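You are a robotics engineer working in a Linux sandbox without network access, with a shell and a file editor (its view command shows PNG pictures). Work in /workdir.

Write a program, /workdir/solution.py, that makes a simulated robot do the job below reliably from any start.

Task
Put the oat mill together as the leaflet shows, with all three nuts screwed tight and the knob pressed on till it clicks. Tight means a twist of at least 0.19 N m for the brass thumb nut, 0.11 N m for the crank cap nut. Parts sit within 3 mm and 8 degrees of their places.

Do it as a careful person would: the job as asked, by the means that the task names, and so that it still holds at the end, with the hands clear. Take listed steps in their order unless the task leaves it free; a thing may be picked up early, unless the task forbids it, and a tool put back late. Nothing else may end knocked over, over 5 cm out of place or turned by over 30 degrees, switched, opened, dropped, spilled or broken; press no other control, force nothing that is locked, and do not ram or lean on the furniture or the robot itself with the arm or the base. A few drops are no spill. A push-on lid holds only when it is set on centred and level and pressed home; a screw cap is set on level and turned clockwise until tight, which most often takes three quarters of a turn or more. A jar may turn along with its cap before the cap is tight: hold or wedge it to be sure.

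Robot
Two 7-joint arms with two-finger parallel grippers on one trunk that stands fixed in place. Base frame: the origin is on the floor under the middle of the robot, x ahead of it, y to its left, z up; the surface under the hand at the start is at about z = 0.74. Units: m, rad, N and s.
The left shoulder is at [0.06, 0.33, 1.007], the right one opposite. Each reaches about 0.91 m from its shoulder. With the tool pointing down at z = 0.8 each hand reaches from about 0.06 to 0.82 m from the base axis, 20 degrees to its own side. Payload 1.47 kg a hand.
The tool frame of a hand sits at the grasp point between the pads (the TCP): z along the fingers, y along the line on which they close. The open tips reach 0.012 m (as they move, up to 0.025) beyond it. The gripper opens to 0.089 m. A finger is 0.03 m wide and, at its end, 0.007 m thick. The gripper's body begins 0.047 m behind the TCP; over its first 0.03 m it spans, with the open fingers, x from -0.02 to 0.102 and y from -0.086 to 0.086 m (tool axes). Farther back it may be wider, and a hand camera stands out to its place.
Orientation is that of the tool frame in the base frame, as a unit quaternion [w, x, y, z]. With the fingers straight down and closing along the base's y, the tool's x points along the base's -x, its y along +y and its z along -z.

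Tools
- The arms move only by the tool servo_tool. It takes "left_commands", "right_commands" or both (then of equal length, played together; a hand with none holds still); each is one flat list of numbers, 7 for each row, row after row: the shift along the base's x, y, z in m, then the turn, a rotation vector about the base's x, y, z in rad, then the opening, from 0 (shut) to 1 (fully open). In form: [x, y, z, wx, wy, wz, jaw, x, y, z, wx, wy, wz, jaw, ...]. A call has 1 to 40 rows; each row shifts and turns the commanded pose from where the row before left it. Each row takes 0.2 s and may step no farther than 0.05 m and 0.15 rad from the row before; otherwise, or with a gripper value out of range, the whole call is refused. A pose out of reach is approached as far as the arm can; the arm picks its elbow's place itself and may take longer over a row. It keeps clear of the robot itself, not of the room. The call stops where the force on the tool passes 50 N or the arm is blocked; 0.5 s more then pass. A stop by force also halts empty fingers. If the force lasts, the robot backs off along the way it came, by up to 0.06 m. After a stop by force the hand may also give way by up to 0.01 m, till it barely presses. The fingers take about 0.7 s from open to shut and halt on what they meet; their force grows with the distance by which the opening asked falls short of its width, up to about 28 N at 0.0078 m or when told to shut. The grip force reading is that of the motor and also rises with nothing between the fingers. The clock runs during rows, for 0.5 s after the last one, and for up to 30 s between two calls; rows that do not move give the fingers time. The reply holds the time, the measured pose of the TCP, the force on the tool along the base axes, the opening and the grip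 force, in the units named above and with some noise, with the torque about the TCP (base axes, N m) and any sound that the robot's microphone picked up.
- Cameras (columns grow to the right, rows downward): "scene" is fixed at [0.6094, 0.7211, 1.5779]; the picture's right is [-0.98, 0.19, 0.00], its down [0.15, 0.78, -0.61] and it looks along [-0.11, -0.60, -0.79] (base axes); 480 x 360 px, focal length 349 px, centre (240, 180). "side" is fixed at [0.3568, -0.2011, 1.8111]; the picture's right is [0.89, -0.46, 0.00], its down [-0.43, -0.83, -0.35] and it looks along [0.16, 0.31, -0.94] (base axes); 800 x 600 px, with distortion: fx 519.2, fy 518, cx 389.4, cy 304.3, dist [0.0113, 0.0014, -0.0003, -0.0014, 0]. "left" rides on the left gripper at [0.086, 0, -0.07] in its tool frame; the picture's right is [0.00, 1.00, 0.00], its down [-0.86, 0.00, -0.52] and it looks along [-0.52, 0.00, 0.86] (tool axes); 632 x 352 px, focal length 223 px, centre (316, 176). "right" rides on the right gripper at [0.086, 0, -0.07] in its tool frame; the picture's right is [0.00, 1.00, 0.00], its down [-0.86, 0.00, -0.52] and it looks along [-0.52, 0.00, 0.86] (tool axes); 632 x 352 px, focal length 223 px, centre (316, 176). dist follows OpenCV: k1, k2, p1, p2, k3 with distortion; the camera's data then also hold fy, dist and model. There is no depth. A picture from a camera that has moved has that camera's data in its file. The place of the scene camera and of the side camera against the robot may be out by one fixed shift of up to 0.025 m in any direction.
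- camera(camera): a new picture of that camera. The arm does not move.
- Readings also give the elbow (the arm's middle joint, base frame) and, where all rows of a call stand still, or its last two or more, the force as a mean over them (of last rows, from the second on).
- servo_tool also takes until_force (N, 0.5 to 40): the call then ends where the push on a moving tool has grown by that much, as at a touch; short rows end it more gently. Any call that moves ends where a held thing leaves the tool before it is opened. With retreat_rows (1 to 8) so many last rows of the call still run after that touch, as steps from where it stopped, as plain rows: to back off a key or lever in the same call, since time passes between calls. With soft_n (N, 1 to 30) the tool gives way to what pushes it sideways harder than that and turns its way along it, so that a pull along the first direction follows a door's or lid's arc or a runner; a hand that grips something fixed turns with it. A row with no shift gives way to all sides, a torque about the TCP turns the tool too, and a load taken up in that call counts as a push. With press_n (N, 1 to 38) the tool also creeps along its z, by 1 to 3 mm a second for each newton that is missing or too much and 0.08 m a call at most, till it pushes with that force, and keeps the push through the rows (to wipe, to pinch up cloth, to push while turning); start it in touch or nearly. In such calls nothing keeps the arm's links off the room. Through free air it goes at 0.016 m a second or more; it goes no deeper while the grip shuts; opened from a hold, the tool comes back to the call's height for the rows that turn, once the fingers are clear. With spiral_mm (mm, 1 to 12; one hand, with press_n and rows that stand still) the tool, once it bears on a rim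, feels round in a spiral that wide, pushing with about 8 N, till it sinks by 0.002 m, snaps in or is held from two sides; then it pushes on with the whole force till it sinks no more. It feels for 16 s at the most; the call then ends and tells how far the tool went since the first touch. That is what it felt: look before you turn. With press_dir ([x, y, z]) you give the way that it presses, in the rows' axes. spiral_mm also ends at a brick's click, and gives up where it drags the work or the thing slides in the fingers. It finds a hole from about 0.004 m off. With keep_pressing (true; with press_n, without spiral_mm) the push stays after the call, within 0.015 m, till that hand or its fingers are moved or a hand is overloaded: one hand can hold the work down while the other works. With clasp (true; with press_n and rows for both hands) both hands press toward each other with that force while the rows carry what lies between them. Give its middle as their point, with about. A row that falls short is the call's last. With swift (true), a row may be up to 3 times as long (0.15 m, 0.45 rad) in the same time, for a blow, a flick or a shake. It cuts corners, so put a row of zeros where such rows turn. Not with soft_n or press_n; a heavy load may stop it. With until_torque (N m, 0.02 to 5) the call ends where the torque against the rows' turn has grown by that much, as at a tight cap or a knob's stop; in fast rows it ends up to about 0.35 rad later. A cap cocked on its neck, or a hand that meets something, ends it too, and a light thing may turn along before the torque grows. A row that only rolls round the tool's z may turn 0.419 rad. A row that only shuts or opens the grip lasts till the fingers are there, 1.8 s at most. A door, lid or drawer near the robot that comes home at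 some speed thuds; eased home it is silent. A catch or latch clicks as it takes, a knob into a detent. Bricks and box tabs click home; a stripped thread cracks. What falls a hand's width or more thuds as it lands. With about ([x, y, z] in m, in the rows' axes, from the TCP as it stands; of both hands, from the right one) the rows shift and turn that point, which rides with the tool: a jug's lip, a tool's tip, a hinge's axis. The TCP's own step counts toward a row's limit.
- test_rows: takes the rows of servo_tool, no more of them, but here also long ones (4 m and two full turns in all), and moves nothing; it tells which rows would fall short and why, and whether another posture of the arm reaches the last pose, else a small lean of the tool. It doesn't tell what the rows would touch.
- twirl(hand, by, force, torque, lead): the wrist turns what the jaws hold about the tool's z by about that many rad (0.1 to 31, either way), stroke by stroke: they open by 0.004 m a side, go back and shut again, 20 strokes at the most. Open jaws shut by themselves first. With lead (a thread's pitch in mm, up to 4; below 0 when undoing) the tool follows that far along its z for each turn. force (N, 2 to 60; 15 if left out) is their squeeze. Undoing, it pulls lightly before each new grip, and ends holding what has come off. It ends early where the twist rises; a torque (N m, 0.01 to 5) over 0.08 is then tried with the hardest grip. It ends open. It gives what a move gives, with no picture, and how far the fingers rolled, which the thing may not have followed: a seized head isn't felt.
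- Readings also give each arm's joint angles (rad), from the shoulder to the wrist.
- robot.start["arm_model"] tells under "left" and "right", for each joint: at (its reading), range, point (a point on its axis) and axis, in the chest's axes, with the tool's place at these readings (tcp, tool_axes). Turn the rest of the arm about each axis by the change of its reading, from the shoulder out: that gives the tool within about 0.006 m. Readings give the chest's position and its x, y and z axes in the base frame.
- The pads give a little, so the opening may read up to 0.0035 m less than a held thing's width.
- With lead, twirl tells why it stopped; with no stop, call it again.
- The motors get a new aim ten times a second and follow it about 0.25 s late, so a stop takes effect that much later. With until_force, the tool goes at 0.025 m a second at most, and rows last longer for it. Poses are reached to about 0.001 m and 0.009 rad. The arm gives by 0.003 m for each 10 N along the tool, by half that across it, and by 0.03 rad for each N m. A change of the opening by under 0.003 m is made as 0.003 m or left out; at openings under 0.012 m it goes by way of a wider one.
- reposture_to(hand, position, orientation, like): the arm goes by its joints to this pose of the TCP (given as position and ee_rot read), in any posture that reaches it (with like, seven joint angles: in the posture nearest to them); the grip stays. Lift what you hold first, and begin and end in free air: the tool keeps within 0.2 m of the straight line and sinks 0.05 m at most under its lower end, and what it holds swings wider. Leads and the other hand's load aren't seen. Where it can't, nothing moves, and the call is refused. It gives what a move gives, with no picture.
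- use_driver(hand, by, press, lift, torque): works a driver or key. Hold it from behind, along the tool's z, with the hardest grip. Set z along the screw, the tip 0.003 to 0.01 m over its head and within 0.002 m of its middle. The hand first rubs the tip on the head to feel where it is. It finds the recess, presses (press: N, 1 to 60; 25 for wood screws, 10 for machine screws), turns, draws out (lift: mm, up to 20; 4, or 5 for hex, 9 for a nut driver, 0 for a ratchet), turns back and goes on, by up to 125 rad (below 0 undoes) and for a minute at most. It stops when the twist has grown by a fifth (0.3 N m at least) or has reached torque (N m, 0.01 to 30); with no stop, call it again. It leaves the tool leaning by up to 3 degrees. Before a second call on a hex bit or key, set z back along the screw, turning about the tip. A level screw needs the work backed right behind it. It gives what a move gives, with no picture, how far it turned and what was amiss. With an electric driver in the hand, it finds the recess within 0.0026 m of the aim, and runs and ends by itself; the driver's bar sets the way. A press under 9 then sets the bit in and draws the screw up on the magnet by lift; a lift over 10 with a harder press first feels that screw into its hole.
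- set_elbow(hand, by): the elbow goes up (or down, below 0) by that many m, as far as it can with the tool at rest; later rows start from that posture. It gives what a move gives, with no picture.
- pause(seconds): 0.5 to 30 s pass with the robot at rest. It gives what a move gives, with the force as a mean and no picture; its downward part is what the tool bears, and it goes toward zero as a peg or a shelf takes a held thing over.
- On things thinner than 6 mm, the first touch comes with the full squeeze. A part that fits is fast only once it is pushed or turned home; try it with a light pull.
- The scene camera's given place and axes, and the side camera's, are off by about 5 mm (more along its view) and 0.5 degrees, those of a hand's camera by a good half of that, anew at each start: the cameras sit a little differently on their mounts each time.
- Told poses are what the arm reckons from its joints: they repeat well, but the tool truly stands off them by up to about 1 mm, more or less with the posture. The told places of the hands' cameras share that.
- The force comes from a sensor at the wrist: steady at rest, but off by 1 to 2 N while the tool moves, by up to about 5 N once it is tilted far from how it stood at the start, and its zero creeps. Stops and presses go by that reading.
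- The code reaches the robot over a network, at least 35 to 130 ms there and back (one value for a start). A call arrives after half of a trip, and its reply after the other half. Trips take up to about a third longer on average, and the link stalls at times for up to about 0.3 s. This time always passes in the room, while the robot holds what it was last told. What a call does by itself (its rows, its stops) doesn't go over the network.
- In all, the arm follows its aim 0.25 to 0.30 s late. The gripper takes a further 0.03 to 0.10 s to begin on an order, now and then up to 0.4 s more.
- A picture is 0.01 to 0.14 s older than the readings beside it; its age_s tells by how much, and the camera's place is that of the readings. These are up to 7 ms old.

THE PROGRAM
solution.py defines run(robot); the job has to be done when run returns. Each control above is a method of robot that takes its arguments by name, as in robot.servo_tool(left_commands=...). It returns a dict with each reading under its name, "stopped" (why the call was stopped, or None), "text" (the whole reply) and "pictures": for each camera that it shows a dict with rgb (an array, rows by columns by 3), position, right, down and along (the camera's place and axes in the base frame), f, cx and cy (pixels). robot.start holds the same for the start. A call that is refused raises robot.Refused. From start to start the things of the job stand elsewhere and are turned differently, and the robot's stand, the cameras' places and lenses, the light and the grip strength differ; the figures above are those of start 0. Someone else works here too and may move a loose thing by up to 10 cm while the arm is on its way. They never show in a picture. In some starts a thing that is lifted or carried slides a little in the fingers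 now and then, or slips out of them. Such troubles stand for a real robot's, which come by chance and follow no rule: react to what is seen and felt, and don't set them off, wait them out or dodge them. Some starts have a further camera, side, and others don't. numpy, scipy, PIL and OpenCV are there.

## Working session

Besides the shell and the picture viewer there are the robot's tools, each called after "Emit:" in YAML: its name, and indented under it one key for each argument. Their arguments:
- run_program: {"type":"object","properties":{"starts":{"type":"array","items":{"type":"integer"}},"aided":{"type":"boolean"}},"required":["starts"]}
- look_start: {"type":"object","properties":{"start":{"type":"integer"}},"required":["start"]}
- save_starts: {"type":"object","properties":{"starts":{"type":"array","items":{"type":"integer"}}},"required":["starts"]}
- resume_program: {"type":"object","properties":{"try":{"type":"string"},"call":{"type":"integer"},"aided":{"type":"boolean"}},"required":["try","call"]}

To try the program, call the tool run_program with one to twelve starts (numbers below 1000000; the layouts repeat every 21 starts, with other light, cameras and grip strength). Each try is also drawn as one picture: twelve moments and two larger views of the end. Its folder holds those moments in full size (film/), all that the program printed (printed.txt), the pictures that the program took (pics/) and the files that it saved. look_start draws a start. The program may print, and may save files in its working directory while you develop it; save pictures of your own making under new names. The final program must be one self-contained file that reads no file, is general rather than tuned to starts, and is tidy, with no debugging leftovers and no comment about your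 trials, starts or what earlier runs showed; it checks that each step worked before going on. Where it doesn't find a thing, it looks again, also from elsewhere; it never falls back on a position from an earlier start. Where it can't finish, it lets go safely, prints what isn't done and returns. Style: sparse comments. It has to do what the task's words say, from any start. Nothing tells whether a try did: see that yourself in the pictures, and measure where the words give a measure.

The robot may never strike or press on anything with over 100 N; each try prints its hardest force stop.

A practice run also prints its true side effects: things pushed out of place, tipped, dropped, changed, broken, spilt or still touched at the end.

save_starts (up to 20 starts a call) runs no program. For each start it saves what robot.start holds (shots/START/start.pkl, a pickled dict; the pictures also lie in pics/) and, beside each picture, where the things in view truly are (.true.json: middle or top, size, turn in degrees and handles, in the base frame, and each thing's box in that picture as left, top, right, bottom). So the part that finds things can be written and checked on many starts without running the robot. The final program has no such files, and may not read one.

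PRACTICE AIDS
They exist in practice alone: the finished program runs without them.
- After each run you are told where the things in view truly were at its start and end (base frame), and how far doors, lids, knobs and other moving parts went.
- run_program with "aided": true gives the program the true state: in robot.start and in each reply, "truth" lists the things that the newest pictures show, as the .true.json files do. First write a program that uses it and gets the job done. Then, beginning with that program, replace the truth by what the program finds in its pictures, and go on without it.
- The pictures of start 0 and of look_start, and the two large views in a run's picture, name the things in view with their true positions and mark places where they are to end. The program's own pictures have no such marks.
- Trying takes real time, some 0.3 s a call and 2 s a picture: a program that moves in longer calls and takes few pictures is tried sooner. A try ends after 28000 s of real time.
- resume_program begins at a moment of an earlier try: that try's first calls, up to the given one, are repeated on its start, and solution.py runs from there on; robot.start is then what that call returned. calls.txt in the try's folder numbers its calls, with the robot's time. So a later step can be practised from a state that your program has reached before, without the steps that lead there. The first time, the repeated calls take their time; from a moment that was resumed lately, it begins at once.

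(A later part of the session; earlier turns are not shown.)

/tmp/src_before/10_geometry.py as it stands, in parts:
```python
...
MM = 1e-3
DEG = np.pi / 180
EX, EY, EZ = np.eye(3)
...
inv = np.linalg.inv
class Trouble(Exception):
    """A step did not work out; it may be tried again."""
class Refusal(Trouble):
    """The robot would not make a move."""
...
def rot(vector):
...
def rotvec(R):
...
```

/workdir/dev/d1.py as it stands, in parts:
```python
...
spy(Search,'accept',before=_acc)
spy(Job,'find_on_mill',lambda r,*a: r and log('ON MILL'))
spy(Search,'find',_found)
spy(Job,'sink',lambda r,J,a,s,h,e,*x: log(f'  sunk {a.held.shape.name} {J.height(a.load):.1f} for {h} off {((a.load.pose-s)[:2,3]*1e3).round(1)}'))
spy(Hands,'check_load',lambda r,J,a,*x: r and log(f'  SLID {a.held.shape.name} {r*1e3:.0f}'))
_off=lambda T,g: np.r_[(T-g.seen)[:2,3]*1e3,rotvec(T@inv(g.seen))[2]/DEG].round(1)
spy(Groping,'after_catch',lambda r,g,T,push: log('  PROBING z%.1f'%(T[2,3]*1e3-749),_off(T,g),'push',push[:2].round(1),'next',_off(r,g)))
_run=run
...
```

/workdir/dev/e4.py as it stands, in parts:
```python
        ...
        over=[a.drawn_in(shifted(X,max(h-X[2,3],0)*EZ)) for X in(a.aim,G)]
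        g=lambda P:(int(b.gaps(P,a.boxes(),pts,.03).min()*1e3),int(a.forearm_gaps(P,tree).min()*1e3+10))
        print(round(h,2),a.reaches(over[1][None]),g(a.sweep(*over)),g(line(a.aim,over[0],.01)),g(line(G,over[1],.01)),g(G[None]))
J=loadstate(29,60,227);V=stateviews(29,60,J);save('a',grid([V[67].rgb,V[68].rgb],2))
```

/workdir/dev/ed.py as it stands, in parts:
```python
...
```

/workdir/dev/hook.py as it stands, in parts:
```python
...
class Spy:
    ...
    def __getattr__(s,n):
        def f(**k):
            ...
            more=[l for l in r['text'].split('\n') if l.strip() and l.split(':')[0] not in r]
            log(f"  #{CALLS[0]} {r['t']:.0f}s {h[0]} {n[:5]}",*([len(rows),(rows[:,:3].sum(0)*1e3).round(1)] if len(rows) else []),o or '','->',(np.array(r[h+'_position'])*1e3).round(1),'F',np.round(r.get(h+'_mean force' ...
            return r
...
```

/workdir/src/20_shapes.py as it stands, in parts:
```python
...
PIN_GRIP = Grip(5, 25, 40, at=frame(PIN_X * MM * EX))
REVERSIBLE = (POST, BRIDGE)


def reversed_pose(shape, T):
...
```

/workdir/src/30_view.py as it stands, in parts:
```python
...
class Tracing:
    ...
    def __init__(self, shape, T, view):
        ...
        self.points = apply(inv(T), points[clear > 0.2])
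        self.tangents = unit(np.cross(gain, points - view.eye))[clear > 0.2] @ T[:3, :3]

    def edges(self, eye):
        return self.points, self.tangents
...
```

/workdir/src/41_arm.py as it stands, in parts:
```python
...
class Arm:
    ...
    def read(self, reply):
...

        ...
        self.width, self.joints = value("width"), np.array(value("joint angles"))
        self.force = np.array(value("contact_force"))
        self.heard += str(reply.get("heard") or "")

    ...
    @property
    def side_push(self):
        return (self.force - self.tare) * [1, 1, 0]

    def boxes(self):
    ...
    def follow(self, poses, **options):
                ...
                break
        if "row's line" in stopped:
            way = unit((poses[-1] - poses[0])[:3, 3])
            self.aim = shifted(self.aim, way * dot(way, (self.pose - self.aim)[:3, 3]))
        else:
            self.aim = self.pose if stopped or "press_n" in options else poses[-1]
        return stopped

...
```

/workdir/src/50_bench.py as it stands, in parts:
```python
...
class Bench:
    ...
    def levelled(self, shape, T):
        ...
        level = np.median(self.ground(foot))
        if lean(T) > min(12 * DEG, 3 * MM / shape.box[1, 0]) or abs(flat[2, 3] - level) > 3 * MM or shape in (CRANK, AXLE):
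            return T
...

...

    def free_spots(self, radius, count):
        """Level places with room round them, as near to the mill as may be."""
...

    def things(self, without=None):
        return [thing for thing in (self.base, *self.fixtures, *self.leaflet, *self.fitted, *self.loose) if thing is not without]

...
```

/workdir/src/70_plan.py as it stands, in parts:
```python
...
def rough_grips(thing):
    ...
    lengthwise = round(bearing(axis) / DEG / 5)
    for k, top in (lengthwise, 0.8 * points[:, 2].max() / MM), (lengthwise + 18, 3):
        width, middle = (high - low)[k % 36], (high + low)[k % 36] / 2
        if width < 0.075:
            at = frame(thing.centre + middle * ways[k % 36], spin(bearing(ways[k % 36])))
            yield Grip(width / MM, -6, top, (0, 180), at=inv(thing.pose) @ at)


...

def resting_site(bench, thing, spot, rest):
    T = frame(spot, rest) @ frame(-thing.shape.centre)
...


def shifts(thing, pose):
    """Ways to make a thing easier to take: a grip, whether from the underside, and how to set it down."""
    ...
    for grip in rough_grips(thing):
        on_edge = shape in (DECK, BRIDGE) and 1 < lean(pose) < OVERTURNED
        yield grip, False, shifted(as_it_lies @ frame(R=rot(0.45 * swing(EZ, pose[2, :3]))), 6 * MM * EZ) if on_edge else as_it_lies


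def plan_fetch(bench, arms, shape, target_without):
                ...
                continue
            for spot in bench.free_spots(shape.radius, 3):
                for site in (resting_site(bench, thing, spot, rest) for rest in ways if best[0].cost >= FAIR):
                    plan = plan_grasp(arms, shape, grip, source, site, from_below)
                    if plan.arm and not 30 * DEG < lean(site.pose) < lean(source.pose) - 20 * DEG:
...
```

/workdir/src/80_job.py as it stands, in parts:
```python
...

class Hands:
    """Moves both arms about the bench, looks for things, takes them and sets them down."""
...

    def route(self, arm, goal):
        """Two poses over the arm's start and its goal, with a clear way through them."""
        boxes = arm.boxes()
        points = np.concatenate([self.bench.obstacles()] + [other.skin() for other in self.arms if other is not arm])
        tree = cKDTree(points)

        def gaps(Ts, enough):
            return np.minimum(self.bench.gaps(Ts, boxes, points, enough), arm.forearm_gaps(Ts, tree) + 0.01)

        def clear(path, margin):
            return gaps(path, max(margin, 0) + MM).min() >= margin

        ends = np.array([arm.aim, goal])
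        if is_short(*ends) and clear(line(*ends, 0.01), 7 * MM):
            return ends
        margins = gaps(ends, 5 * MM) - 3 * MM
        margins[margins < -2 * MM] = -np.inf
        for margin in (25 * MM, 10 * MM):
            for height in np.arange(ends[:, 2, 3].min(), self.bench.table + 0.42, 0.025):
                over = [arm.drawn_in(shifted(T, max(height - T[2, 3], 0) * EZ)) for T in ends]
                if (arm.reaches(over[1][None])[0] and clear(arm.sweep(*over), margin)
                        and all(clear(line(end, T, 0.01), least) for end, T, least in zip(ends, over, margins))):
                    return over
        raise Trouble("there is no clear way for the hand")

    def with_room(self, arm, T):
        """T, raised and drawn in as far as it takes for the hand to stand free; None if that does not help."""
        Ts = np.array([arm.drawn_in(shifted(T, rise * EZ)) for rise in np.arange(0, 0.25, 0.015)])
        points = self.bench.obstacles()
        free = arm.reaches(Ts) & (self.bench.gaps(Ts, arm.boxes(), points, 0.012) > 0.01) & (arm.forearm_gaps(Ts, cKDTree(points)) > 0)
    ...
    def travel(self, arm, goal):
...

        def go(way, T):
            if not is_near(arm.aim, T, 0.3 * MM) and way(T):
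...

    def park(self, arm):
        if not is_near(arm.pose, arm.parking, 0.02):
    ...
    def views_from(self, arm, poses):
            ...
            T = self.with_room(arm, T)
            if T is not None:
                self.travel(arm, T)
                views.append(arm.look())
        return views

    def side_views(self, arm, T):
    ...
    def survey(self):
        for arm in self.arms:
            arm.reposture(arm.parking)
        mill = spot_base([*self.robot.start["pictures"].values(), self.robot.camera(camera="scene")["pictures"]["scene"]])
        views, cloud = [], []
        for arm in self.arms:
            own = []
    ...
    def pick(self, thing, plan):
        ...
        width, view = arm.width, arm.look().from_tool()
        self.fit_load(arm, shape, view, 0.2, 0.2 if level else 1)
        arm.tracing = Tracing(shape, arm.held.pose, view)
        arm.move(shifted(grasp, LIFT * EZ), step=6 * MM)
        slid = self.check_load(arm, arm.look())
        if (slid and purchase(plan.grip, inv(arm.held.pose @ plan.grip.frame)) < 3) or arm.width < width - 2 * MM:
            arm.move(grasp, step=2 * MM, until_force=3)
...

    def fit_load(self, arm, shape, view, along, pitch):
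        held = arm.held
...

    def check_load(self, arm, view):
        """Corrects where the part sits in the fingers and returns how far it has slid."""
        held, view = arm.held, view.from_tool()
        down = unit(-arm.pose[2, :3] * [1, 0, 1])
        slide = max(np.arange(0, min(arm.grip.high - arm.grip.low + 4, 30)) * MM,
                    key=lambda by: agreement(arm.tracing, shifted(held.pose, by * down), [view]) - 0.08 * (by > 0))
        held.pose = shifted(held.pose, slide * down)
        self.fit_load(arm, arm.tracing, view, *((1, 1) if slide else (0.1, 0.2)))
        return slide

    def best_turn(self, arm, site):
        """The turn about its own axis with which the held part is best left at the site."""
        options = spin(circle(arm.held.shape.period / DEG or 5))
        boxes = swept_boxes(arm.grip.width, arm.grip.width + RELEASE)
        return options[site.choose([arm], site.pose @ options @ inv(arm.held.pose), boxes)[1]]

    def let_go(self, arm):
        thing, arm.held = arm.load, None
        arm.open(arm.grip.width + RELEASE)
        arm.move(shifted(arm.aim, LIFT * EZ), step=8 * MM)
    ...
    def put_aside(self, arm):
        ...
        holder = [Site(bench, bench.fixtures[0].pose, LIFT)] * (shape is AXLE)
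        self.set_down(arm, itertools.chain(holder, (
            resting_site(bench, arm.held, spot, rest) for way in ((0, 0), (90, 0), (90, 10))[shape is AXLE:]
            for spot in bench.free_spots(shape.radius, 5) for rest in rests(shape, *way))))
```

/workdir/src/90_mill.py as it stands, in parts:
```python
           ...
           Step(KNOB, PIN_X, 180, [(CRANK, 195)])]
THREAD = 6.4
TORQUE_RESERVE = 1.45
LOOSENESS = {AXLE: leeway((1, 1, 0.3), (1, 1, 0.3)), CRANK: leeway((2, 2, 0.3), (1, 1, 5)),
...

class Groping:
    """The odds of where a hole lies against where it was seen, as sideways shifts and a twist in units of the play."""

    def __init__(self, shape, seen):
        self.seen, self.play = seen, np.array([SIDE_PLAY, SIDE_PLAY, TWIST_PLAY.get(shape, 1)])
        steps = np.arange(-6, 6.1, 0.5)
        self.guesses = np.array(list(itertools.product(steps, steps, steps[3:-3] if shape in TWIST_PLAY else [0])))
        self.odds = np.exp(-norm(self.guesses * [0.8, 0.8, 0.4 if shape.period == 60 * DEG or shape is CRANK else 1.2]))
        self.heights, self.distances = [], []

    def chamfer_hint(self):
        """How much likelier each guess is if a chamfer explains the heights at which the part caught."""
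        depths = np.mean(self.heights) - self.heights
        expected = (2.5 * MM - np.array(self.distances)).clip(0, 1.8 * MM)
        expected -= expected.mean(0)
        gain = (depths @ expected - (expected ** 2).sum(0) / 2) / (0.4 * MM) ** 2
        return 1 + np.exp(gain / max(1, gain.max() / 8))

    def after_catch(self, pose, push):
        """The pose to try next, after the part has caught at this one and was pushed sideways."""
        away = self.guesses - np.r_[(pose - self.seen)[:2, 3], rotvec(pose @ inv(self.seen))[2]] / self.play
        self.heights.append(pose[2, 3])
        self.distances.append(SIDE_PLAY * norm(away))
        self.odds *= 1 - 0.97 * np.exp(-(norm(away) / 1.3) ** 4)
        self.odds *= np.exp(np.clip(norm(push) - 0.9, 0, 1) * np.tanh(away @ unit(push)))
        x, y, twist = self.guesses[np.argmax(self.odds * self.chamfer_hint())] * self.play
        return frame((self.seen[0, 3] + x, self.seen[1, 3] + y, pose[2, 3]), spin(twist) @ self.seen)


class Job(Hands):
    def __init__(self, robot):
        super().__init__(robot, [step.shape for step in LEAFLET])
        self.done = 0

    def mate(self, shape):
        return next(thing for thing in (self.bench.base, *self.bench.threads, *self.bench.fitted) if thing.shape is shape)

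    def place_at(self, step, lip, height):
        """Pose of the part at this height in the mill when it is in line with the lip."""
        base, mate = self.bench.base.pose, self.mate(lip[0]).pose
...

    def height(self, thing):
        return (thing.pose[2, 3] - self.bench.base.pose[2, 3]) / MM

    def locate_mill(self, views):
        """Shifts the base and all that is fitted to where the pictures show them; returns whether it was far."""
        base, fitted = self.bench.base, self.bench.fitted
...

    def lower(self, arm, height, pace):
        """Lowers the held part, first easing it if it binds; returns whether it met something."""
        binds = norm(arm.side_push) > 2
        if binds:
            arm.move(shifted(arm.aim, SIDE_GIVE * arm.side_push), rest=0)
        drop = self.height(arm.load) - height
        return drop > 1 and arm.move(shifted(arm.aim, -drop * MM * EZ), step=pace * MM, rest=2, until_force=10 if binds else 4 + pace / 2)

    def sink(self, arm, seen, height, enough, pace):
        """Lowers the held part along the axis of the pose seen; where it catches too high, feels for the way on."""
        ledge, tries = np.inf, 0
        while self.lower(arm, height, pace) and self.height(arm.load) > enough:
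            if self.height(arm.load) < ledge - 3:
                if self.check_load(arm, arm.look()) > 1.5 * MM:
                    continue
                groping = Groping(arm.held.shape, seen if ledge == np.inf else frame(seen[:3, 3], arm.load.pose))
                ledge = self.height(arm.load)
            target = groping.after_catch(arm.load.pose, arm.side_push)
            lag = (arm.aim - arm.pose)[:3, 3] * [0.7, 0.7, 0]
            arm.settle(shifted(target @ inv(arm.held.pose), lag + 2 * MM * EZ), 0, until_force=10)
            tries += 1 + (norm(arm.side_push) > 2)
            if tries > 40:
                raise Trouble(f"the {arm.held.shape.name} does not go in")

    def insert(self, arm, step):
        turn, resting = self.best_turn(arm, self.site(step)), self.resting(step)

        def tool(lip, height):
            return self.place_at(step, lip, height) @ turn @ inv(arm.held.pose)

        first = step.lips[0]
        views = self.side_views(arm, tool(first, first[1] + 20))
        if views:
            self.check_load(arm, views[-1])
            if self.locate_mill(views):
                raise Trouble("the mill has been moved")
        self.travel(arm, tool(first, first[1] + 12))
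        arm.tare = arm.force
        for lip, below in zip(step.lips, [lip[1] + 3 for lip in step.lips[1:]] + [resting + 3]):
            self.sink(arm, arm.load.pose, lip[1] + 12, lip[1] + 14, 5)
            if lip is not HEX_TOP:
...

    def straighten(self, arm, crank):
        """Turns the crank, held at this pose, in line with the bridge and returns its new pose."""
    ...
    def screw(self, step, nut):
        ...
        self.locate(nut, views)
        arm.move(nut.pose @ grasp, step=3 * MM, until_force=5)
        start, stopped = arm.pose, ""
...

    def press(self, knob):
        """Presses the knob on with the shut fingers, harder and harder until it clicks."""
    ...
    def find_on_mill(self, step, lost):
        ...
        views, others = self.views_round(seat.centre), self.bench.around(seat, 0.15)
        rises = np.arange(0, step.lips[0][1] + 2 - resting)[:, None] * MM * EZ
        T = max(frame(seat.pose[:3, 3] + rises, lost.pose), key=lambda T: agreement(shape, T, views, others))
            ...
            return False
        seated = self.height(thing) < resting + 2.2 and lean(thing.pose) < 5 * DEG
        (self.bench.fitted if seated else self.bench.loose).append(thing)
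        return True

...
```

```bash
cd /workdir/dev; sed -i 's/a.forearm_gaps(P,tree).min()/min(.04,a.forearm_gaps(P,tree).min())/; s/V\[67\].rgb,V\[68\].rgb/V[67].rgb,V[68].rgb/' e4.py; python e4.py
```

```text
[589.6 396.8 809.1 yaw -90.0 lean 180.0@94] [717.2 75.1 855.7 yaw -45.2 lean 180.0@159]
0.85 [ True] (-6, 50) (30, 50) (16, 50) (16, 50)
0.9 [ True] (1, 50) (30, 50) (16, 50) (16, 50)
0.95 [ True] (3, 50) (30, 50) (0, 50) (16, 50)
1.0 [ True] (30, 50) (30, 50) (0, 50) (16, 50)
1.05 [ True] (30, 50) (30, 50) (-6, 50) (16, 50)
1.1 [ True] (30, 50) (30, 50) (-6, 50) (16, 50)
1.15 [ True] (30, 50) (30, 50) (-8, 50) (16, 50)
[589.6 396.8 809.1 yaw -90.0 lean 180.0@94] [646.3 4.6 855.7 yaw -45.2 lean 180.0@159]
0.85 [ True] (-8, 50) (30, 50) (16, 50) (16, 50)
0.9 [ True] (-9, 50) (30, 50) (16, 50) (16, 50)
0.95 [ True] (7, 50) (30, 50) (16, 50) (16, 50)
1.0 [ True] (30, 50) (30, 50) (16, 50) (16, 50)
1.05 [ True] (30, 50) (30, 50) (17, 50) (16, 50)
1.1 [ True] (30, 50) (30, 50) (18, 50) (16, 50)
1.15 [ True] (30, 50) (30, 50) (17, 50) (16, 50)
```

```bash
cd /workdir/dev; rm -rf /tmp/src_29; cp -r ../src /tmp/src_29; cat > x1.py <<'E'
from ed import *
sub('41','''        self.force = np.array(value("contact_force"))
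''','''        self.force = np.array(reply.get(f"{self.side}_mean force", value("contact_force")))
        self.rolled = reply.get("fingers rolled", 0)
''','''    def side_push(self):
        return (self.force - self.tare) * [1, 1, 0]
''','''    def push(self):
        return self.force - self.tare

    @property
    def side_push(self):
        """The sideways push, less what the arm makes of it itself as it gives under a load."""
        push = self.push * [1, 1, 0]
        return unit(push) * max(0, norm(push) - 0.5 * abs(self.push[2]))
''','''        if "row's line" in stopped:
            way = unit((poses[-1] - poses[0])[:3, 3])
            self.aim = shifted(self.aim, way * dot(way, (self.pose - self.aim)[:3, 3]))
        else:
            self.aim = self.pose if stopped or "press_n" in options else poses[-1]
''','''        self.aim = self.pose if stopped or "press_n" in options else poses[-1]
''')
cut('80','    def route(','    def with_room','''    def route(self, arm, goal):
        """Clear ways up from the arm's start and from its goal, so high that it can swing across between their tops."""
        boxes = arm.boxes()
        points = np.concatenate([self.bench.obstacles()] + [other.skin() for other in self.arms if other is not arm])
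        tree = cKDTree(points)

        def gaps(Ts, enough):
            return np.minimum(self.bench.gaps(Ts, boxes, points, enough), arm.forearm_gaps(Ts, tree) + 0.01)

        def clear(path, margin):
            return gaps(path, max(margin, 0) + MM).min() >= margin

        ends = np.array([arm.aim, goal])
        if is_short(*ends) and clear(line(*ends, 0.01), 7 * MM):
            return ends[:, None]
        margins = gaps(ends, 5 * MM) - 3 * MM
        margins[margins < -2 * MM] = -np.inf
        for margin in (25 * MM, 10 * MM):
            up, down = ways = [arm.aim], [goal]
            for height in np.arange(ends[:, 2, 3].min(), self.bench.table + 0.42, 0.025):
                for way, T in zip(ways, ends):
                    if height > T[2, 3] + MM:
                        way.append(arm.drawn_in(shifted(T, (height - T[2, 3]) * EZ)))
                if (arm.reaches(down[-1][None])[0] and clear(arm.sweep(up[-1], down[-1]), margin)
                        and all(clear(polyline(way, 0.01), least) for way, least in zip(ways, margins))):
                    return ways
        raise Refusal("there is no clear way for the hand")

''')
cut('80','        def go(way, T):','    def park(','''        def check(stopped):
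            if stopped:
                raise Trouble("the arm was stopped on its way")

        for _ in range(3):
            up, down = self.route(arm, goal)
            if len(up) == 1:
                break
            check(arm.follow(polyline(up, 0.03)[1:]))
        if not is_short(arm.aim, down[-1]):
            check(arm.reposture(down[-1]))
        if not is_near(arm.aim, goal, 0.3 * MM):
            check(arm.follow([*polyline([arm.aim, *down[::-1]], 0.03)[1:], goal]))

''')
sub('80','''            if T is not None:
                self.travel(arm, T)
                views.append(arm.look())
''','''            if T is not None:
                with contextlib.suppress(Refusal):
                    self.travel(arm, T)
                    views.append(arm.look())
''','''        for arm in self.arms:
            arm.reposture(arm.parking)
        mill =''','''        for arm in self.arms:
            with contextlib.suppress(Refusal):
                arm.call("set_elbow", hand=arm.side, by=0.1)
            arm.reposture(arm.parking)
        mill =''','''        self.fit_load(arm, shape, view, 0.2, 0.2 if level else 1)
''','''        arm.held.pose = fit_load(arm, shape, arm.held.pose, view, (0.3, 0.5, 0.2), 0.2 if level else 1)
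''','''        if (slid and purchase(''','''        if (slid > MM and purchase(''')
cut('80','    def fit_load(','    def best_turn(','''    def check_load(self, arm, view):
        """Corrects where the part sits in the fingers and returns how far it has slid."""
        held, tracing, view = arm.held, arm.tracing, view.from_tool()
        before = fit_load(arm, tracing, held.pose, view, (0.3, 0.05, 0.1), 0.2)

        def slide(T):
            return norm(apply(T - before, held.shape.hull)).mean()

        def merit(T):
            return agreement(tracing, T, [view]) - 5 * slide(T)

        spots = held.centre + lattice((-0.02, -0.016), (0.02, 0.028), 0.8 * MM).reshape(-1, 3)[:, [0, 2, 1]]
        turns = rot(np.arange(-8, 9)[:, None] * min(1.2 * MM / held.shape.radius, 3 * DEG) * EY) @ before[:3, :3]
        guesses = sorted(scan(tracing, turns, spots, [view]), key=by_rating)[-4:]
        after = max((fit_load(arm, tracing, T, view, (2, 0.05, 2), 3) for _, T in guesses), key=merit)
        held.pose = after if merit(after) > max(merit(before) + 0.1, 0.55 * tracing.at_best) else before
        return slide(held.pose)

''')
sub('80','''class Hands:''','''def fit_load(arm, shape, T, view, shift, pitch):
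    stiffness = leeway(shift, (0.1, pitch, 0.1 if arm.grip.flat else 2), upright_axes(T))
    return refine(shape, T, [view], stiffness, (2, 1.5, 1, 1), pivot=apply(inv(T), 0.017 * EZ))


class Hands:''')
sub('30','''[clear > 0.2] @ T[:3, :3]
''','''[clear > 0.2] @ T[:3, :3]
        self.at_best = agreement(self, T, [view])
''')
cut('80','        self.set_down(arm, itertools.chain(holder',None,'''        self.set_down(arm, itertools.chain(holder, (
            site for way in ((0, 0), (90, 0), (90, 10))[shape is AXLE:]
            for spot in bench.free_spots(shape, 5) for site in resting_sites(bench, arm.held, spot, rests(shape, *way)))))
''')
cut('50','    def free_spots','    def things(','''    def free_spots(self, shape, count):
        """Level places with room for the shape, near the mill and the robot; a slat has to lie as the board does."""
        radius, ends = (0.04, (-0.05, 0, 0.05)) if shape in SLATS else (shape.radius, (0,))
        spots = apply(self.board.pose, lattice(*self.extent, 0.01).reshape(-1, 3))
        spots[:, 2] = self.ground(spots)
        feet = spots + np.outer(ends, self.board.pose[:3, 0])[:, None]
        level = self.on_board(feet, -radius).all(0) | (self.on_table(feet, -radius - 0.04) & ~self.on_board(feet, radius + 0.02)).all(0)
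        points = self.obstacles()
        room = cKDTree(points[points[:, 2] > self.table + 0.011, :2]).query(feet[..., :2])[0].min(0) - radius
        remote = (norm((abs(spots) - [0.06, 0.33, 0])[:, :2]) - 0.62).clip(0)
        merits = np.minimum(room, 0.05) - 0.12 * norm(spots - apply(self.base.pose, -0.12 * EY)) - 3 * remote - (room < 0.008) - 9 * ~level
        for _ in range(count):
            spot = spots[merits.argmax()]
            merits[norm(spots - spot) < 0.12] -= 0.5
            yield spot

''')
sub('50','''abs(flat[2, 3] - level) > 3 * MM or shape''','''abs(flat[2, 3] - level) > 6 * MM or shape''')
sub('20','''REVERSIBLE = (POST, BRIDGE)
''','''REVERSIBLE = (POST, BRIDGE)
SLATS = (DECK, BRIDGE)
''')
cut('70','def resting_site(','def shifts(','''def resting_sites(bench, thing, spot, ways):
    for rest in ways:
        T = frame(spot, rest) @ frame(-thing.shape.centre)
        site = Site(bench, shifted(T, (spot + rest[:3, 3] - apply(T, thing.shape.skin).min(0)) * EZ), LIFT, thing)
        if site.tree.query(apply(site.pose, thing.shape.skin), distance_upper_bound=0.01)[0].min() > 5 * MM:
            yield site


''')
sub('70','''            for spot in bench.free_spots(shape.radius, 3):
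                for site in (resting_site(bench, thing, spot, rest) for rest in ways if best[0].cost >= FAIR):
''','''            for spot in bench.free_spots(shape, 3):
                for site in resting_sites(bench, thing, spot, (rest for rest in ways if best[0].cost >= FAIR)):
''','shape in (DECK, BRIDGE) and','shape in SLATS and','''    for k, top in (lengthwise, 0.8 * points[:, 2].max() / MM), (lengthwise + 18, 3):
        width, middle = (high - low)[k % 36], (high + low)[k % 36] / 2
        if width < 0.075:
            at = frame(thing.centre + middle * ways[k % 36], spin(bearing(ways[k % 36])))
            yield Grip(width / MM, -6, top, (0, 180), at=inv(thing.pose) @ at)
''','''    for askew in (0, 18, 2, -2, 15, -15, 5, -5):
        k, top = (lengthwise + askew) % 36, 0.8 * points[:, 2].max() / MM if abs(askew) < 9 else 3
        if high[k] - low[k] < 0.075:
            at = frame(thing.centre + (high + low)[k] / 2 * ways[k], spin(bearing(ways[k])))
            yield Grip((high - low)[k] / MM, -6, top, (0, 180), at=inv(thing.pose) @ at)
''')
cut('90','class Groping','class Job','''class Groping:
    """The odds of where a hole lies against where it was seen, as sideways shifts and a twist in units of the play."""

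    def __init__(self, shape, seen, ledge):
        self.seen, self.ledge = frame(seen[:3, 3], spin(bearing(seen[:3, 0]))), ledge
        self.play = np.array([SIDE_PLAY, SIDE_PLAY, TWIST_PLAY.get(shape, 1)])
        steps = np.arange(-6, 6.1, 0.5)
        self.guesses = np.array(list(itertools.product(steps, steps, steps[3:-3] if shape in TWIST_PLAY else [0])))
        self.odds = np.exp(-norm(self.guesses * [0.8, 0.8, 0.4 if shape in (CONE, CRANK) else 1.2]))
        self.heights, self.distances = [], []

    def away_from(self, pose):
        return self.guesses - np.r_[(pose - self.seen)[:2, 3], rotvec(pose @ inv(self.seen))[2]] / self.play

    def note_push(self, pose, push):
        self.odds *= np.exp(np.clip(norm(push) - 0.7, 0, 1.3) * np.tanh(self.away_from(pose) @ unit(push)))

    def note_catch(self, pose):
        away = norm(self.away_from(pose))
        self.heights.append(pose[2, 3])
        self.distances.append(SIDE_PLAY * away)
        self.odds *= 1 - 0.97 * np.exp(-(away / 1.3) ** 4)

    def chamfer_hint(self):
        """How much likelier each guess is if a chamfer explains the heights at which the part caught."""
        depths = np.mean(self.heights) - self.heights
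        expected = (2.5 * MM - np.array(self.distances)).clip(0, 1.8 * MM)
        expected -= expected.mean(0)
        gain = (depths @ expected - (expected ** 2).sum(0) / 2) / (0.4 * MM) ** 2
        return 1 + np.exp(gain / max(1, gain.max() / 8))

    def next_try(self, z):
        guess = self.guesses[np.argmax(self.odds * self.chamfer_hint())]
        self.odds *= 1 - 0.5 * np.exp(-norm(self.guesses - guess) ** 4)
        x, y, twist = guess * self.play
        return frame((self.seen[0, 3] + x, self.seen[1, 3] + y, z), spin(twist) @ self.seen)


''')
cut('90','    def height(','    def locate_mill','''    def height(self, thing):
        """Height of the thing's foot in the mill; of a slat, that of its higher hole."""
        return (thing.pose[2, 3] - self.bench.base.pose[2, 3]) / MM + ROD_X * abs(thing.pose[2, 0]) * (thing.shape in SLATS)

''')
cut('90','    def lower(','    def straighten','''    def lower(self, arm, height, pace):
        """Lowers the held part, first easing it if it binds; returns whether it met something."""
        binds = norm(arm.side_push) > 2
        if binds:
            arm.move(shifted(arm.aim, SIDE_GIVE * arm.side_push), rest=0)
        drop = self.height(arm.load) - height
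        stopped = drop > 1 and arm.move(shifted(arm.aim, -drop * MM * EZ), step=pace * MM, rest=3, until_force=8 if binds else 4 + pace / 2)
        return stopped or arm.push[2] > 1.2 + 0.4 * norm(arm.push[:2])

    def sink(self, arm, seen, height, enough, pace, patience=40):
        """Lowers the held part along the axis of the pose seen; where it catches too high, feels for the way on."""
        shape, groping = arm.held.shape, None
        while groping and self.lower(arm, max(height, groping.ledge - 3), SLOW) or self.lower(arm, height, pace):
            if shape in SLATS or enough < self.height(arm.load) < (groping.ledge - 3 if groping else np.inf):
                self.check_load(arm, arm.look())
            ledge = self.height(arm.load)
            if ledge < enough:
                return
            if not patience:
                raise Stuck(f"the {shape.name} does not go in")
            if not groping or ledge < groping.ledge - 3:
                groping = Groping(shape, frame(seen[:3, 3], arm.load.pose) if groping else seen, ledge)
            groping.note_catch(arm.load.pose)
            groping.note_push(arm.load.pose, arm.side_push)
            target = groping.next_try(self.bench.base.pose[2, 3] + (ledge + 2) * MM)
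            lag = (arm.aim - arm.pose)[:3, 3] * [1, 1, 0] + SIDE_GIVE * arm.side_push
            arm.settle(shifted(target @ inv(arm.held.pose), lag), 0, until_force=10)
            groping.note_push(arm.load.pose, arm.side_push)
            patience -= 1

    def insert(self, arm, step):
        turn, resting = self.best_turn(arm, self.site(step)), self.resting(step)

        def tool(lip, height):
            return self.place_at(step, lip, height) @ turn @ inv(arm.held.pose)

        first = step.lips[0]
        views = self.side_views(arm, tool(first, first[1] + 20))
        if views:
            self.check_load(arm, views[-1])
            if self.locate_mill(views):
                raise Trouble("the mill has been moved")
        self.travel(arm, tool(first, first[1] + 12))
        arm.rest()
        arm.tare = arm.force
        for lip, below in zip(step.lips, [lip[1] + 3 for lip in step.lips[1:]] + [resting + 3]):
            self.sink(arm, arm.load.pose, lip[1] + 12, lip[1] + 14, BRISK)
            if lip is not HEX_TOP:
                views.append(arm.look())
                self.check_load(arm, views[-1])
                self.locate(self.mate(lip[0]), views)
                arm.settle(tool(lip, self.height(arm.load)))
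            through = max(lip[1] - 14.5, below)
            self.sink(arm, self.place_at(step, lip, through) @ turn, through, through + 1.5, SLOW)
        inside = through < step.lips[-1][1] - 3.5
        try:
            self.sink(arm, arm.load.pose, resting + 8, resting + 10, BRISK)
            self.sink(arm, arm.load.pose, resting - 6, resting + (1.5 if step.shape is CAP else 2.2), SLOW, 6 if inside else 40)
        except Stuck:
            if inside and self.height(arm.load) < resting + 11:
                arm.lost = self.let_go(arm)
            raise
        if step.shape is CRANK:
            self.straighten(arm, arm.load.pose)
        yaw = spin(bearing(self.let_go(arm).pose[:3, 0]))
        self.add_to_mill(Thing(step.shape, frame(self.place_at(step, step.lips[-1], resting)[:3, 3], yaw)))
        self.confirm(arm, arm.look())

    def add_to_mill(self, thing):
        self.bench.fitted.append(thing)
        if thing.shape is CONE:
            self.mate(AXLE).pose = frame(self.mate(AXLE).pose[:3, 3], thing.pose)

    def confirm(self, arm, view):
        thing = self.bench.fitted[-1]
        if self.is_gone(thing, [view]) and self.is_gone(thing, self.views_round(thing.centre)):
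            arm.lost = self.bench.fitted.pop()
            raise Trouble(f"the {thing.shape.name} did not stay in its place")

''')
cut('90','        arm.move(nut.pose @ grasp, step=3 * MM, until_force=5)','    def press(','''        tight = False
        for _ in range(5):
            if not tight:
                arm.move(frame((nut.pose @ grasp)[:3, 3], arm.aim), step=3 * MM, until_force=5)
                tight = "torque asked" in arm.call("twirl", hand=arm.side, by=25, lead=PITCH, torque=step.torque * TORQUE_RESERVE)
                arm.aim = arm.pose
                nut.pose = shifted(nut.pose, -min(PITCH * arm.rolled / (2 * np.pi), self.height(nut) - step.seat) * MM * EZ)
        arm.open(grip.width + 14 * MM)
        arm.move(shifted(arm.aim, 0.02 * EZ), step=8 * MM)
        view = arm.look()
        self.release_crank()
        if not tight or self.height(nut) > step.seat + 2:
            arm.lost = self.bench.fitted.pop()
            raise Trouble(f"the {nut.shape.name} is not screwed home")
        self.confirm(arm, view)

''')
sub('90','THREAD = 6.4\n','THREAD, PITCH = 6.4, 1\nSLOW, BRISK = 1.6, 5\n','''        rises = np.arange(0, step.lips''','''        rises = np.arange(step.seat - resting, step.lips''','''        seated = self.height(thing) < resting + 2.2 and lean(thing.pose) < 5 * DEG
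        (self.bench.fitted if seated else self.bench.loose).append(thing)
''','''        if self.height(thing) < resting + 2.5 and lean(thing.pose) < 5 * DEG:
            self.add_to_mill(Thing(shape, frame(np.r_[seat.pose[:2, 3], thing.pose[2, 3]], spin(bearing(thing.pose[:3, 0])))))
        else:
            self.bench.loose.append(thing)
''')
E
python x1.py; sed -n '/^class Trouble/,/^def rot(/p;/^def unit/,/^def dot/p;/^def line/,$p' ../src/10_geometry.py; cat mkres.py; cat ../mk.sh
```

```text
class Trouble(Exception):
    """A step did not work out; it may be tried again."""


class Refusal(Trouble):
    """The robot would not make a move."""


# Geometry

def rot(vector):
def unit(v):
    return v / np.maximum(norm(v), 1e-12)[..., None]


def dot(a, b):
def line(A, B, step):
    """Poses along the straight way from A to B, without A."""
    shift, turn = (B - A)[:3, 3], rotvec(B @ inv(A))
    count = int(np.ceil(max(norm(shift) / step, norm(turn) / min(0.12, 15 * step), 1)))
    share = np.arange(1, count + 1)[:, None] / count
    return frame(A[:3, 3] + share * shift, rot(share * turn) @ A[:3, :3])
import sys,base64,zlib
r,s,c=map(int,sys.argv[1:4])
b=base64.b64encode(zlib.compress(open(f'/workdir/runs/{r:03d}_start{s}/state{c}.pkl','rb').read())).decode()
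open('/workdir/dev/res.py','w').write(f'''
import base64,zlib,io
STATE="{b}"
CALLS[0]={c}
_init=Job.__init__
def _resume(J,robot):
    A={{sh.name:sh for sh in [*globals().values(),*THREADS.values()] if isinstance(sh,Shape)}};A.update(Thing=Thing,Bench=Bench,Camera=Camera)
    class Un(pickle.Unpickler):
        def persistent_load(s,n): return A[n]
    b,done,arms,model=Un(io.BytesIO(zlib.decompress(base64.b64decode(STATE)))).load()
    robot.start=dict(robot.start,arm_model=model);robot.start.setdefault("chest position",[0,0,1.0071]);_init(J,robot);J.bench,J.done=b,done
    for a,x in zip(J.arms,arms):
        a.camera,a.aim,a.jaw,a.held,a.lost=x
        if a.held: a.grip=a.held.shape.grip
Job.__init__=_resume
Job.survey=lambda J: None
''')
#!/bin/sh
# usage: mk.sh [dev files]  -> solution.py
cd /workdir; cat src/*.py > solution.py; for f in "$@"; do echo >> solution.py; cat dev/$f.py >> solution.py; done; python -m py_compile solution.py
```

```bash
cd /workdir/dev; cat > x2.py <<'E'
from ed import *
sub('10','''    """The robot would not make a move."""
''','''    """A move cannot be made."""


class Stuck(Trouble):
    """A part will go no farther down."""
''','''    return frame(A[:3, 3] + share * shift, rot(share * turn) @ A[:3, :3])
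''','''    return frame(A[:3, 3] + share * shift, rot(share * turn) @ A[:3, :3])


def polyline(poses, step):
    legs = [line(A, B, step) for A, B in zip(poses, poses[1:]) if not is_near(A, B, 0.1 * MM)]
    return np.concatenate([[poses[0]], *legs])
''')
sub('d1.py','''spy(Groping,'after_catch',lambda r,g,T,push: log('  PROBING z%.1f'%(T[2,3]*1e3-749),_off(T,g),'push',push[:2].round(1),'next',_off(r,g)))''',
'''spy(Groping,'note_catch',lambda r,g,T: setattr(g,'last',T))
spy(Groping,'next_try',lambda r,g,z: log('  PROBING z%.1f'%(z*1e3-751),_off(g.last,g),'push','[]','next',_off(r,g)))''',
'''spy(Hands,'check_load',lambda r,J,a,*x: r and log(f'  SLID {a.held.shape.name} {r*1e3:.0f}'))''',
'''def _cl(r,J,a,v):
    QUIET.discard('fit_load');ag=agreement(a.tracing,a.held.pose,[v.from_tool()])
    log(f'  SLID {a.held.shape.name} {r*1e3:.0f}' if r else '  load',pp(a.held.pose),f'v{v.n} ag {ag:.2f}/{a.tracing.at_best:.2f}')
spy(Hands,'check_load',_cl,lambda *a: QUIET.add('fit_load'))''',
'''lambda r,*a: r and log('ON MILL')''','''lambda r,J,*a: r and log('ON MILL',len(J.bench.fitted)>J.done)''')
sub('hook.py',"""'w%.1f'%(r[h+'_width']*1e3),""","""'w%.1f'%(r[h+'_width']*1e3),*(['M',np.round(r[h+'_torque'],2)] if 'until_force' in k else []),""")
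E
python x2.py; grep -n "def is_near" -A3 ../src/10_geometry.py; grep -n "resting_site\|free_spots" *.py | grep -v "^x\|^e4" | head; cd ..; ./mk.sh draw hook d1; cd dev; cat > e5.py <<'E'
from lib import *
J=loadstate(29,47,710);t=time.time()
p,th,pose,site=plan_fetch(J.bench,J.arms,KNOB,functools.partial(J.site,LEAFLET[16]));print(p.cost,p.grip.width,pp(pose@p.grasp),site and pp(site.pose),time.time()-t)
J=loadstate(29,49,356);a=J.arms[0];b=J.bench
for spot in b.free_spots(DECK,5): print(spot,[pp(s.pose) for s in resting_sites(b,a.held,spot,rests(DECK))])
J=loadstate(29,47,160);a=J.arms[0];b=J.bench;step=LEAFLET[1];a.joints=a.posture(a.aim)
turn=J.best_turn(a,J.site(step));T=J.place_at(step,step.lips[0],77)@turn@inv(a.held.pose)
t=time.time();u,d=J.route(a,J.with_room(a,T@frame(-.05*EY)));print(len(u),np.array(d)[:,:3,3],time.time()-t)
E
python e5.py
```

```text
110:def is_near(A, B, distance):
111-    return norm((A - B)[:3, 3]) + 0.05 * norm(rotvec(A @ inv(B))) < distance
112-
113-
p2.py:11:    th=Thing(sh,None);th.pose=frame(spot);b.loose.append(th);th.pose=resting_site(b,th,spot,spin(1.3)@frame(R=rot(tilt*DEG*(EX if sh.long else EY)))).pose;th.pose=b.levelled(sh,th.pose);o=[];t=time.time()
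5.16479489546748 0.03677851035122008 [818.1 -110.3 772.7 yaw -15.0 lean 160.0@-15] [578.0 36.3 759.2 yaw -173.0 lean 85.5@-175] 2.169348955154419
[0.4922 0.2065 0.7489] ['[492.2 206.5 748.9 yaw 90.0 lean 0.0@0]']
[0.4823 0.3265 0.7489] ['[482.3 326.5 748.9 yaw 90.0 lean 0.0@0]']
[0.5222 0.0765 0.7489] ['[522.2 76.5 748.9 yaw 90.0 lean 0.0@0]']
[ 0.5322 -0.0435  0.7489] ['[532.2 -43.5 748.9 yaw 90.0 lean 0.0@0]', '[532.2 -43.5 748.9 yaw 150.0 lean 0.0@0]']
[ 0.4721 -0.3935  0.7399] ['[472.1 -393.5 739.9 yaw 90.0 lean 0.0@0]', '[472.1 -393.5 739.9 yaw 150.0 lean 0.0@0]', '[472.1 -393.5 739.9 yaw -150.0 lean 0.0@0]']
8 [[0.7172 0.0751 0.8557]
 [0.7172 0.0751 0.8591]
 [0.7172 0.0751 0.8841]
 [0.7172 0.0751 0.9091]
 [0.7079 0.0787 0.9341]
 [0.6986 0.0823 0.9591]
 [0.6893 0.0859 0.9841]] 0.10964226722717285
```

```bash
cd /workdir; grep "STEP 4" runs/029_start49/log.txt </dev/null | head -1; c=$(grep "STEP 4" runs/029_start49/log.txt </dev/null | head -1 | awk '{print $NF}'); cd dev; python mkres.py 29 49 $c; cd ..; ./mk.sh draw hook d1 res
```

```text
STEP 4 burr deck call 226
```

Emit:
resume_program:
  try: "029_start49"
  call: 226

```text
start 49: the program ran to its end; ended at 1790 s after 639 calls; force stops 0; side effects: none; picture: runs/031_start49/film.png
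truly, at the start (base frame, m): flour cup middle [0.497, 0.344, 0.767], turned 57.0 degrees; flour sieve middle [0.598, 0.469, 0.754], turned -154.0 degrees; spacer post middle [0.773, 0.498, 0.768], turned -155.0 degrees; spacer post middle [0.494, 0.491, 0.768], turned 83.0 degrees; spacer post middle [0.682, 0.35, 0.777], turned -90.0 degrees; spacer post middle [0.526, 0.251, 0.777], turned 150.0 degrees; burr deck middle [0.521, -0.052, 0.759], turned -96.0 degrees; mill axle middle [0.682, -0.075, 0.806], turned -90.0 degrees; cone burr middle [0.545, -0.228, 0.763], turned -33.0 degrees; ring burr middle [0.606, 0.301, 0.76], turned 154.0 degrees; mill hopper middle [0.825, 0.38, 0.761], turned 64.0 degrees; mill bridge middle [0.432, -0.123, 0.755], turned -103.0 degrees; mill crank middle [0.423, 0.076, 0.755], turned 130.0 degrees; brass thumb nut middle [0.728, -0.257, 0.757], turned 26.0 degrees; brass thumb nut middle [0.57, -0.319, 0.748], turned 48.0 degrees; crank cap nut middle [0.592, -0.215, 0.758], turned -90.0 degrees
truly, at the end (base frame, m): flour cup middle [0.631, 0.09, 0.787], turned 23.0 degrees; flour sieve middle [0.631, 0.089, 0.809], turned -172.0 degrees; spacer post middle [0.632, 0.025, 0.797], turned 133.0 degrees; spacer post middle [0.632, 0.025, 0.865], turned 141.0 degrees; spacer post middle [0.632, 0.156, 0.865], turned -90.0 degrees; spacer post middle [0.632, 0.156, 0.797], turned 61.0 degrees; burr deck middle [0.632, 0.091, 0.835], turned 90.0 degrees; mill axle middle [0.632, 0.09, 0.882], turned 149.0 degrees; cone burr middle [0.632, 0.091, 0.854], turned -91.0 degrees; ring burr middle [0.633, 0.091, 0.848], turned -91.0 degrees; mill hopper middle [0.633, 0.092, 0.866], turned -177.0 degrees; mill bridge middle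 [0.632, 0.09, 0.899], turned 90.0 degrees; mill crank middle [0.632, 0.052, 0.924], turned -91.0 degrees; brass thumb nut middle [0.632, 0.024, 0.913], turned 41.0 degrees; brass thumb nut middle [0.632, 0.156, 0.913], turned 137.0 degrees; crank cap nut middle [0.632, 0.089, 0.938], turned -164.0 degrees
```

```bash
cd /workdir; dev/sm 31 | cut -c1-900; dev/pr 31 49 226 900 | grep -v "^sunk" | grep . | cut -c1-330; dev/lg 31 49 249 262 150 | grep -v fit; grep -E "PLAN|SLID" runs/031_start49/log.txt </dev/null | tail -8 | cut -c1-200
```

```text
49(7): p4#250x3 p6#329x4 p7#375x5 p10#473x2 p11#513x3 via14#608 [14#625 crank slipped out of fingers.] found-crank_1.25/83° via14#637 slid14:0.67/0.74 [14#655 crank slid in fingers.] found-crank_1.20/85° via14#667 slid14:0.50/0.75 found-crank_1.17/14° found-cap_nut_1.06/2° [15#759 cap nut has been moved.] [16#858 arm was stopped on its way.] [16#864 The mill is assembled.] cpu75
 0.3,-0.4,-0.1:156.8 0.6,-0.4,-0.1:156.9 -0.3,-1.4,0.1:157.2 
 0.4,0.3,-0.2:177.4 -0.1,0.4,7.2:177.3 -0.7,-0.2,-3.2:177.4 0.7,-0.4,7.1:177.2 
 0.3,-0.2,-0.4:95.1 -0.3,-0.4,0.1:94.6 -0.5,-0.1,0.1:95.2 0.8,-0.1,1.1:94.9 0.3,-2.1,0.9:93.1 
 0.4,-1.1,0.1:156.0 0.5,-1.4,-0.:156.0 
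 0.1,-0.2,-0.:156.7 0.1,-0.,-0.1:156.7 -0.1,-0.2,-0.2:156.6 
 #249 424s l servo 2 [-0.8 -0. 0.1] -> [632.4 104.6 953.4] F [ 0.2 0.1 -1. ] w56.0
 #250 428s l servo 20 [ 0. 0. -26.8] uf4.8} -> [632.2 103.8 930.1] F [ 0.5 -0.4 0.2] w56.0 M [-0.05 0.05 -0.02] row 18 (left hand): touch"}
 load [-13.5 -0.1 24.6 yaw -180.0 lean 179.7@0] v7 ag 0.64/0.76
 PROBING z156.8 [ 0.3 -0.4 -0.1] push [] next [-0.3 0.3 0. ]
 #252 430s l servo 2 [-0.5 0.6 2.3] uf10} -> [632.1 103.9 933.1] F [ 1.3 -2. -1. ] w56.0 M [-0.01 0.01 0.04]
 #253 430s l servo 1 [ 0.2 -0.3 0. ] -> [632.1 103.8 932.9] F [ 0.3 -0.7 -1.1] w56.0
 #254 432s l servo 7 [ 0. 0. -5.7] uf8} -> [632.5 103.8 930.3] F [-1.5 0.6 4.2] w56.0 M [0.23 0.03 0.08]
 load [-13.5 -0.1 24.5 yaw -180.0 lean 179.6@1] v8 ag 0.65/0.76
 PROBING z156.9 [ 0.6 -0.4 -0.1] push [] next [ 0. -1.4 0. ]
 #256 434s l servo 3 [-0.5 -1.1 5.8] uf10} -> [631.8 103.3 933. ] F [ 1.9 0.2 -1.2] w56.0 M [0.04 0.01 0.05]
 #257 436s l servo 7 [ 0. 0. -5.9] uf4.8} -> [631.5 102.8 930.3] F [ 1.6 -0.4 3.6] w56.0 M [-0.04 -0.02 -0.02] row 6 (left hand): touch"}
 load [-13.5 -0.1 24.5 yaw -180.0 lean 179.6@2] v9 ag 0.65/0.76
 PROBING z157.2 [-0.3 -1.4 0.1] push [] next [ 0.8 -1.4 0. ]
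 #259 437s l servo 2 [ 1.3 -0.1 2.5] uf10} -> [632.6 102.8 932.2] F [ 0. -0.2 -0.9] w56.0 M [0.05 0. 0. ]
 #260 439s l servo 7 [ 0. 0. -4.8] uf4.8} -> [633. 102.7 927.9] F [ 0.2 -0. -1.1] w56.0 M [ 0.02 0.03 -0.01]
 #261 440s l servo 4 [ 0. 0. -1.3] uf4.8} -> [633.1 102.8 926.5] F [ 0.2 -0.1 -1.1] w56.0 M [0.04 0.01 0. ]
 sunk burr deck 153.4 for 153.5 off [ 1.1 -1.3]
 #262 444s l servo 17 [ 0. 0. -69.4] uf6.5} -> [633.2 102.9 856.4] F [ 0.2 0.1 -1.1] w56.0 M [0. 0.01 0. ]
 sunk burr deck 83.3 for 84.0 off [0.1 0.1]
PLAN crank [461.2 68.3 758.9 yaw 131.1 lean 83.5@-140] cost 7.5 left pitch 20 w 5+7 VIA [482.2 216.4 751.3 yaw -90.0 lean 15.0@-90] cpu 41
  SLID crank 4 [20.1 71.1 48.8 yaw -106.9 lean 161.1@180] v116 ag 0.67/0.74
PLAN crank [460.0 70.1 759.2 yaw 129.9 lean 85.6@-141] cost 7.4 left pitch 70 w 5+16 VIA [447.7 196.5 751.3 yaw -30.0 lean 15.0@-30] cpu 55
  SLID crank 3 [-44.7 -73.6 23.8 yaw 86.4 lean 110.5@-0] v129 ag 0.50/0.75
PLAN crank [448.8 196.1 751.6 yaw -28.8 lean 14.0@-36] cost 0.9 left pitch 5 w 18+16  cpu 61
PLAN cap nut [592.1 -215.0 748.9 yaw 180.0 lean 0.0@-135] cost 4.4 right pitch 10 w 24+16  cpu 64
PLAN cap nut [678.2 -243.3 748.9 yaw 128.4 lean 0.0@49] cost 4.4 right pitch 10 w 24+16  cpu 67
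PLAN knob [630.6 -142.1 761.1 yaw 171.2 lean 85.0@172] cost 2.8 left pitch 60 w 26+16  cpu 73
```

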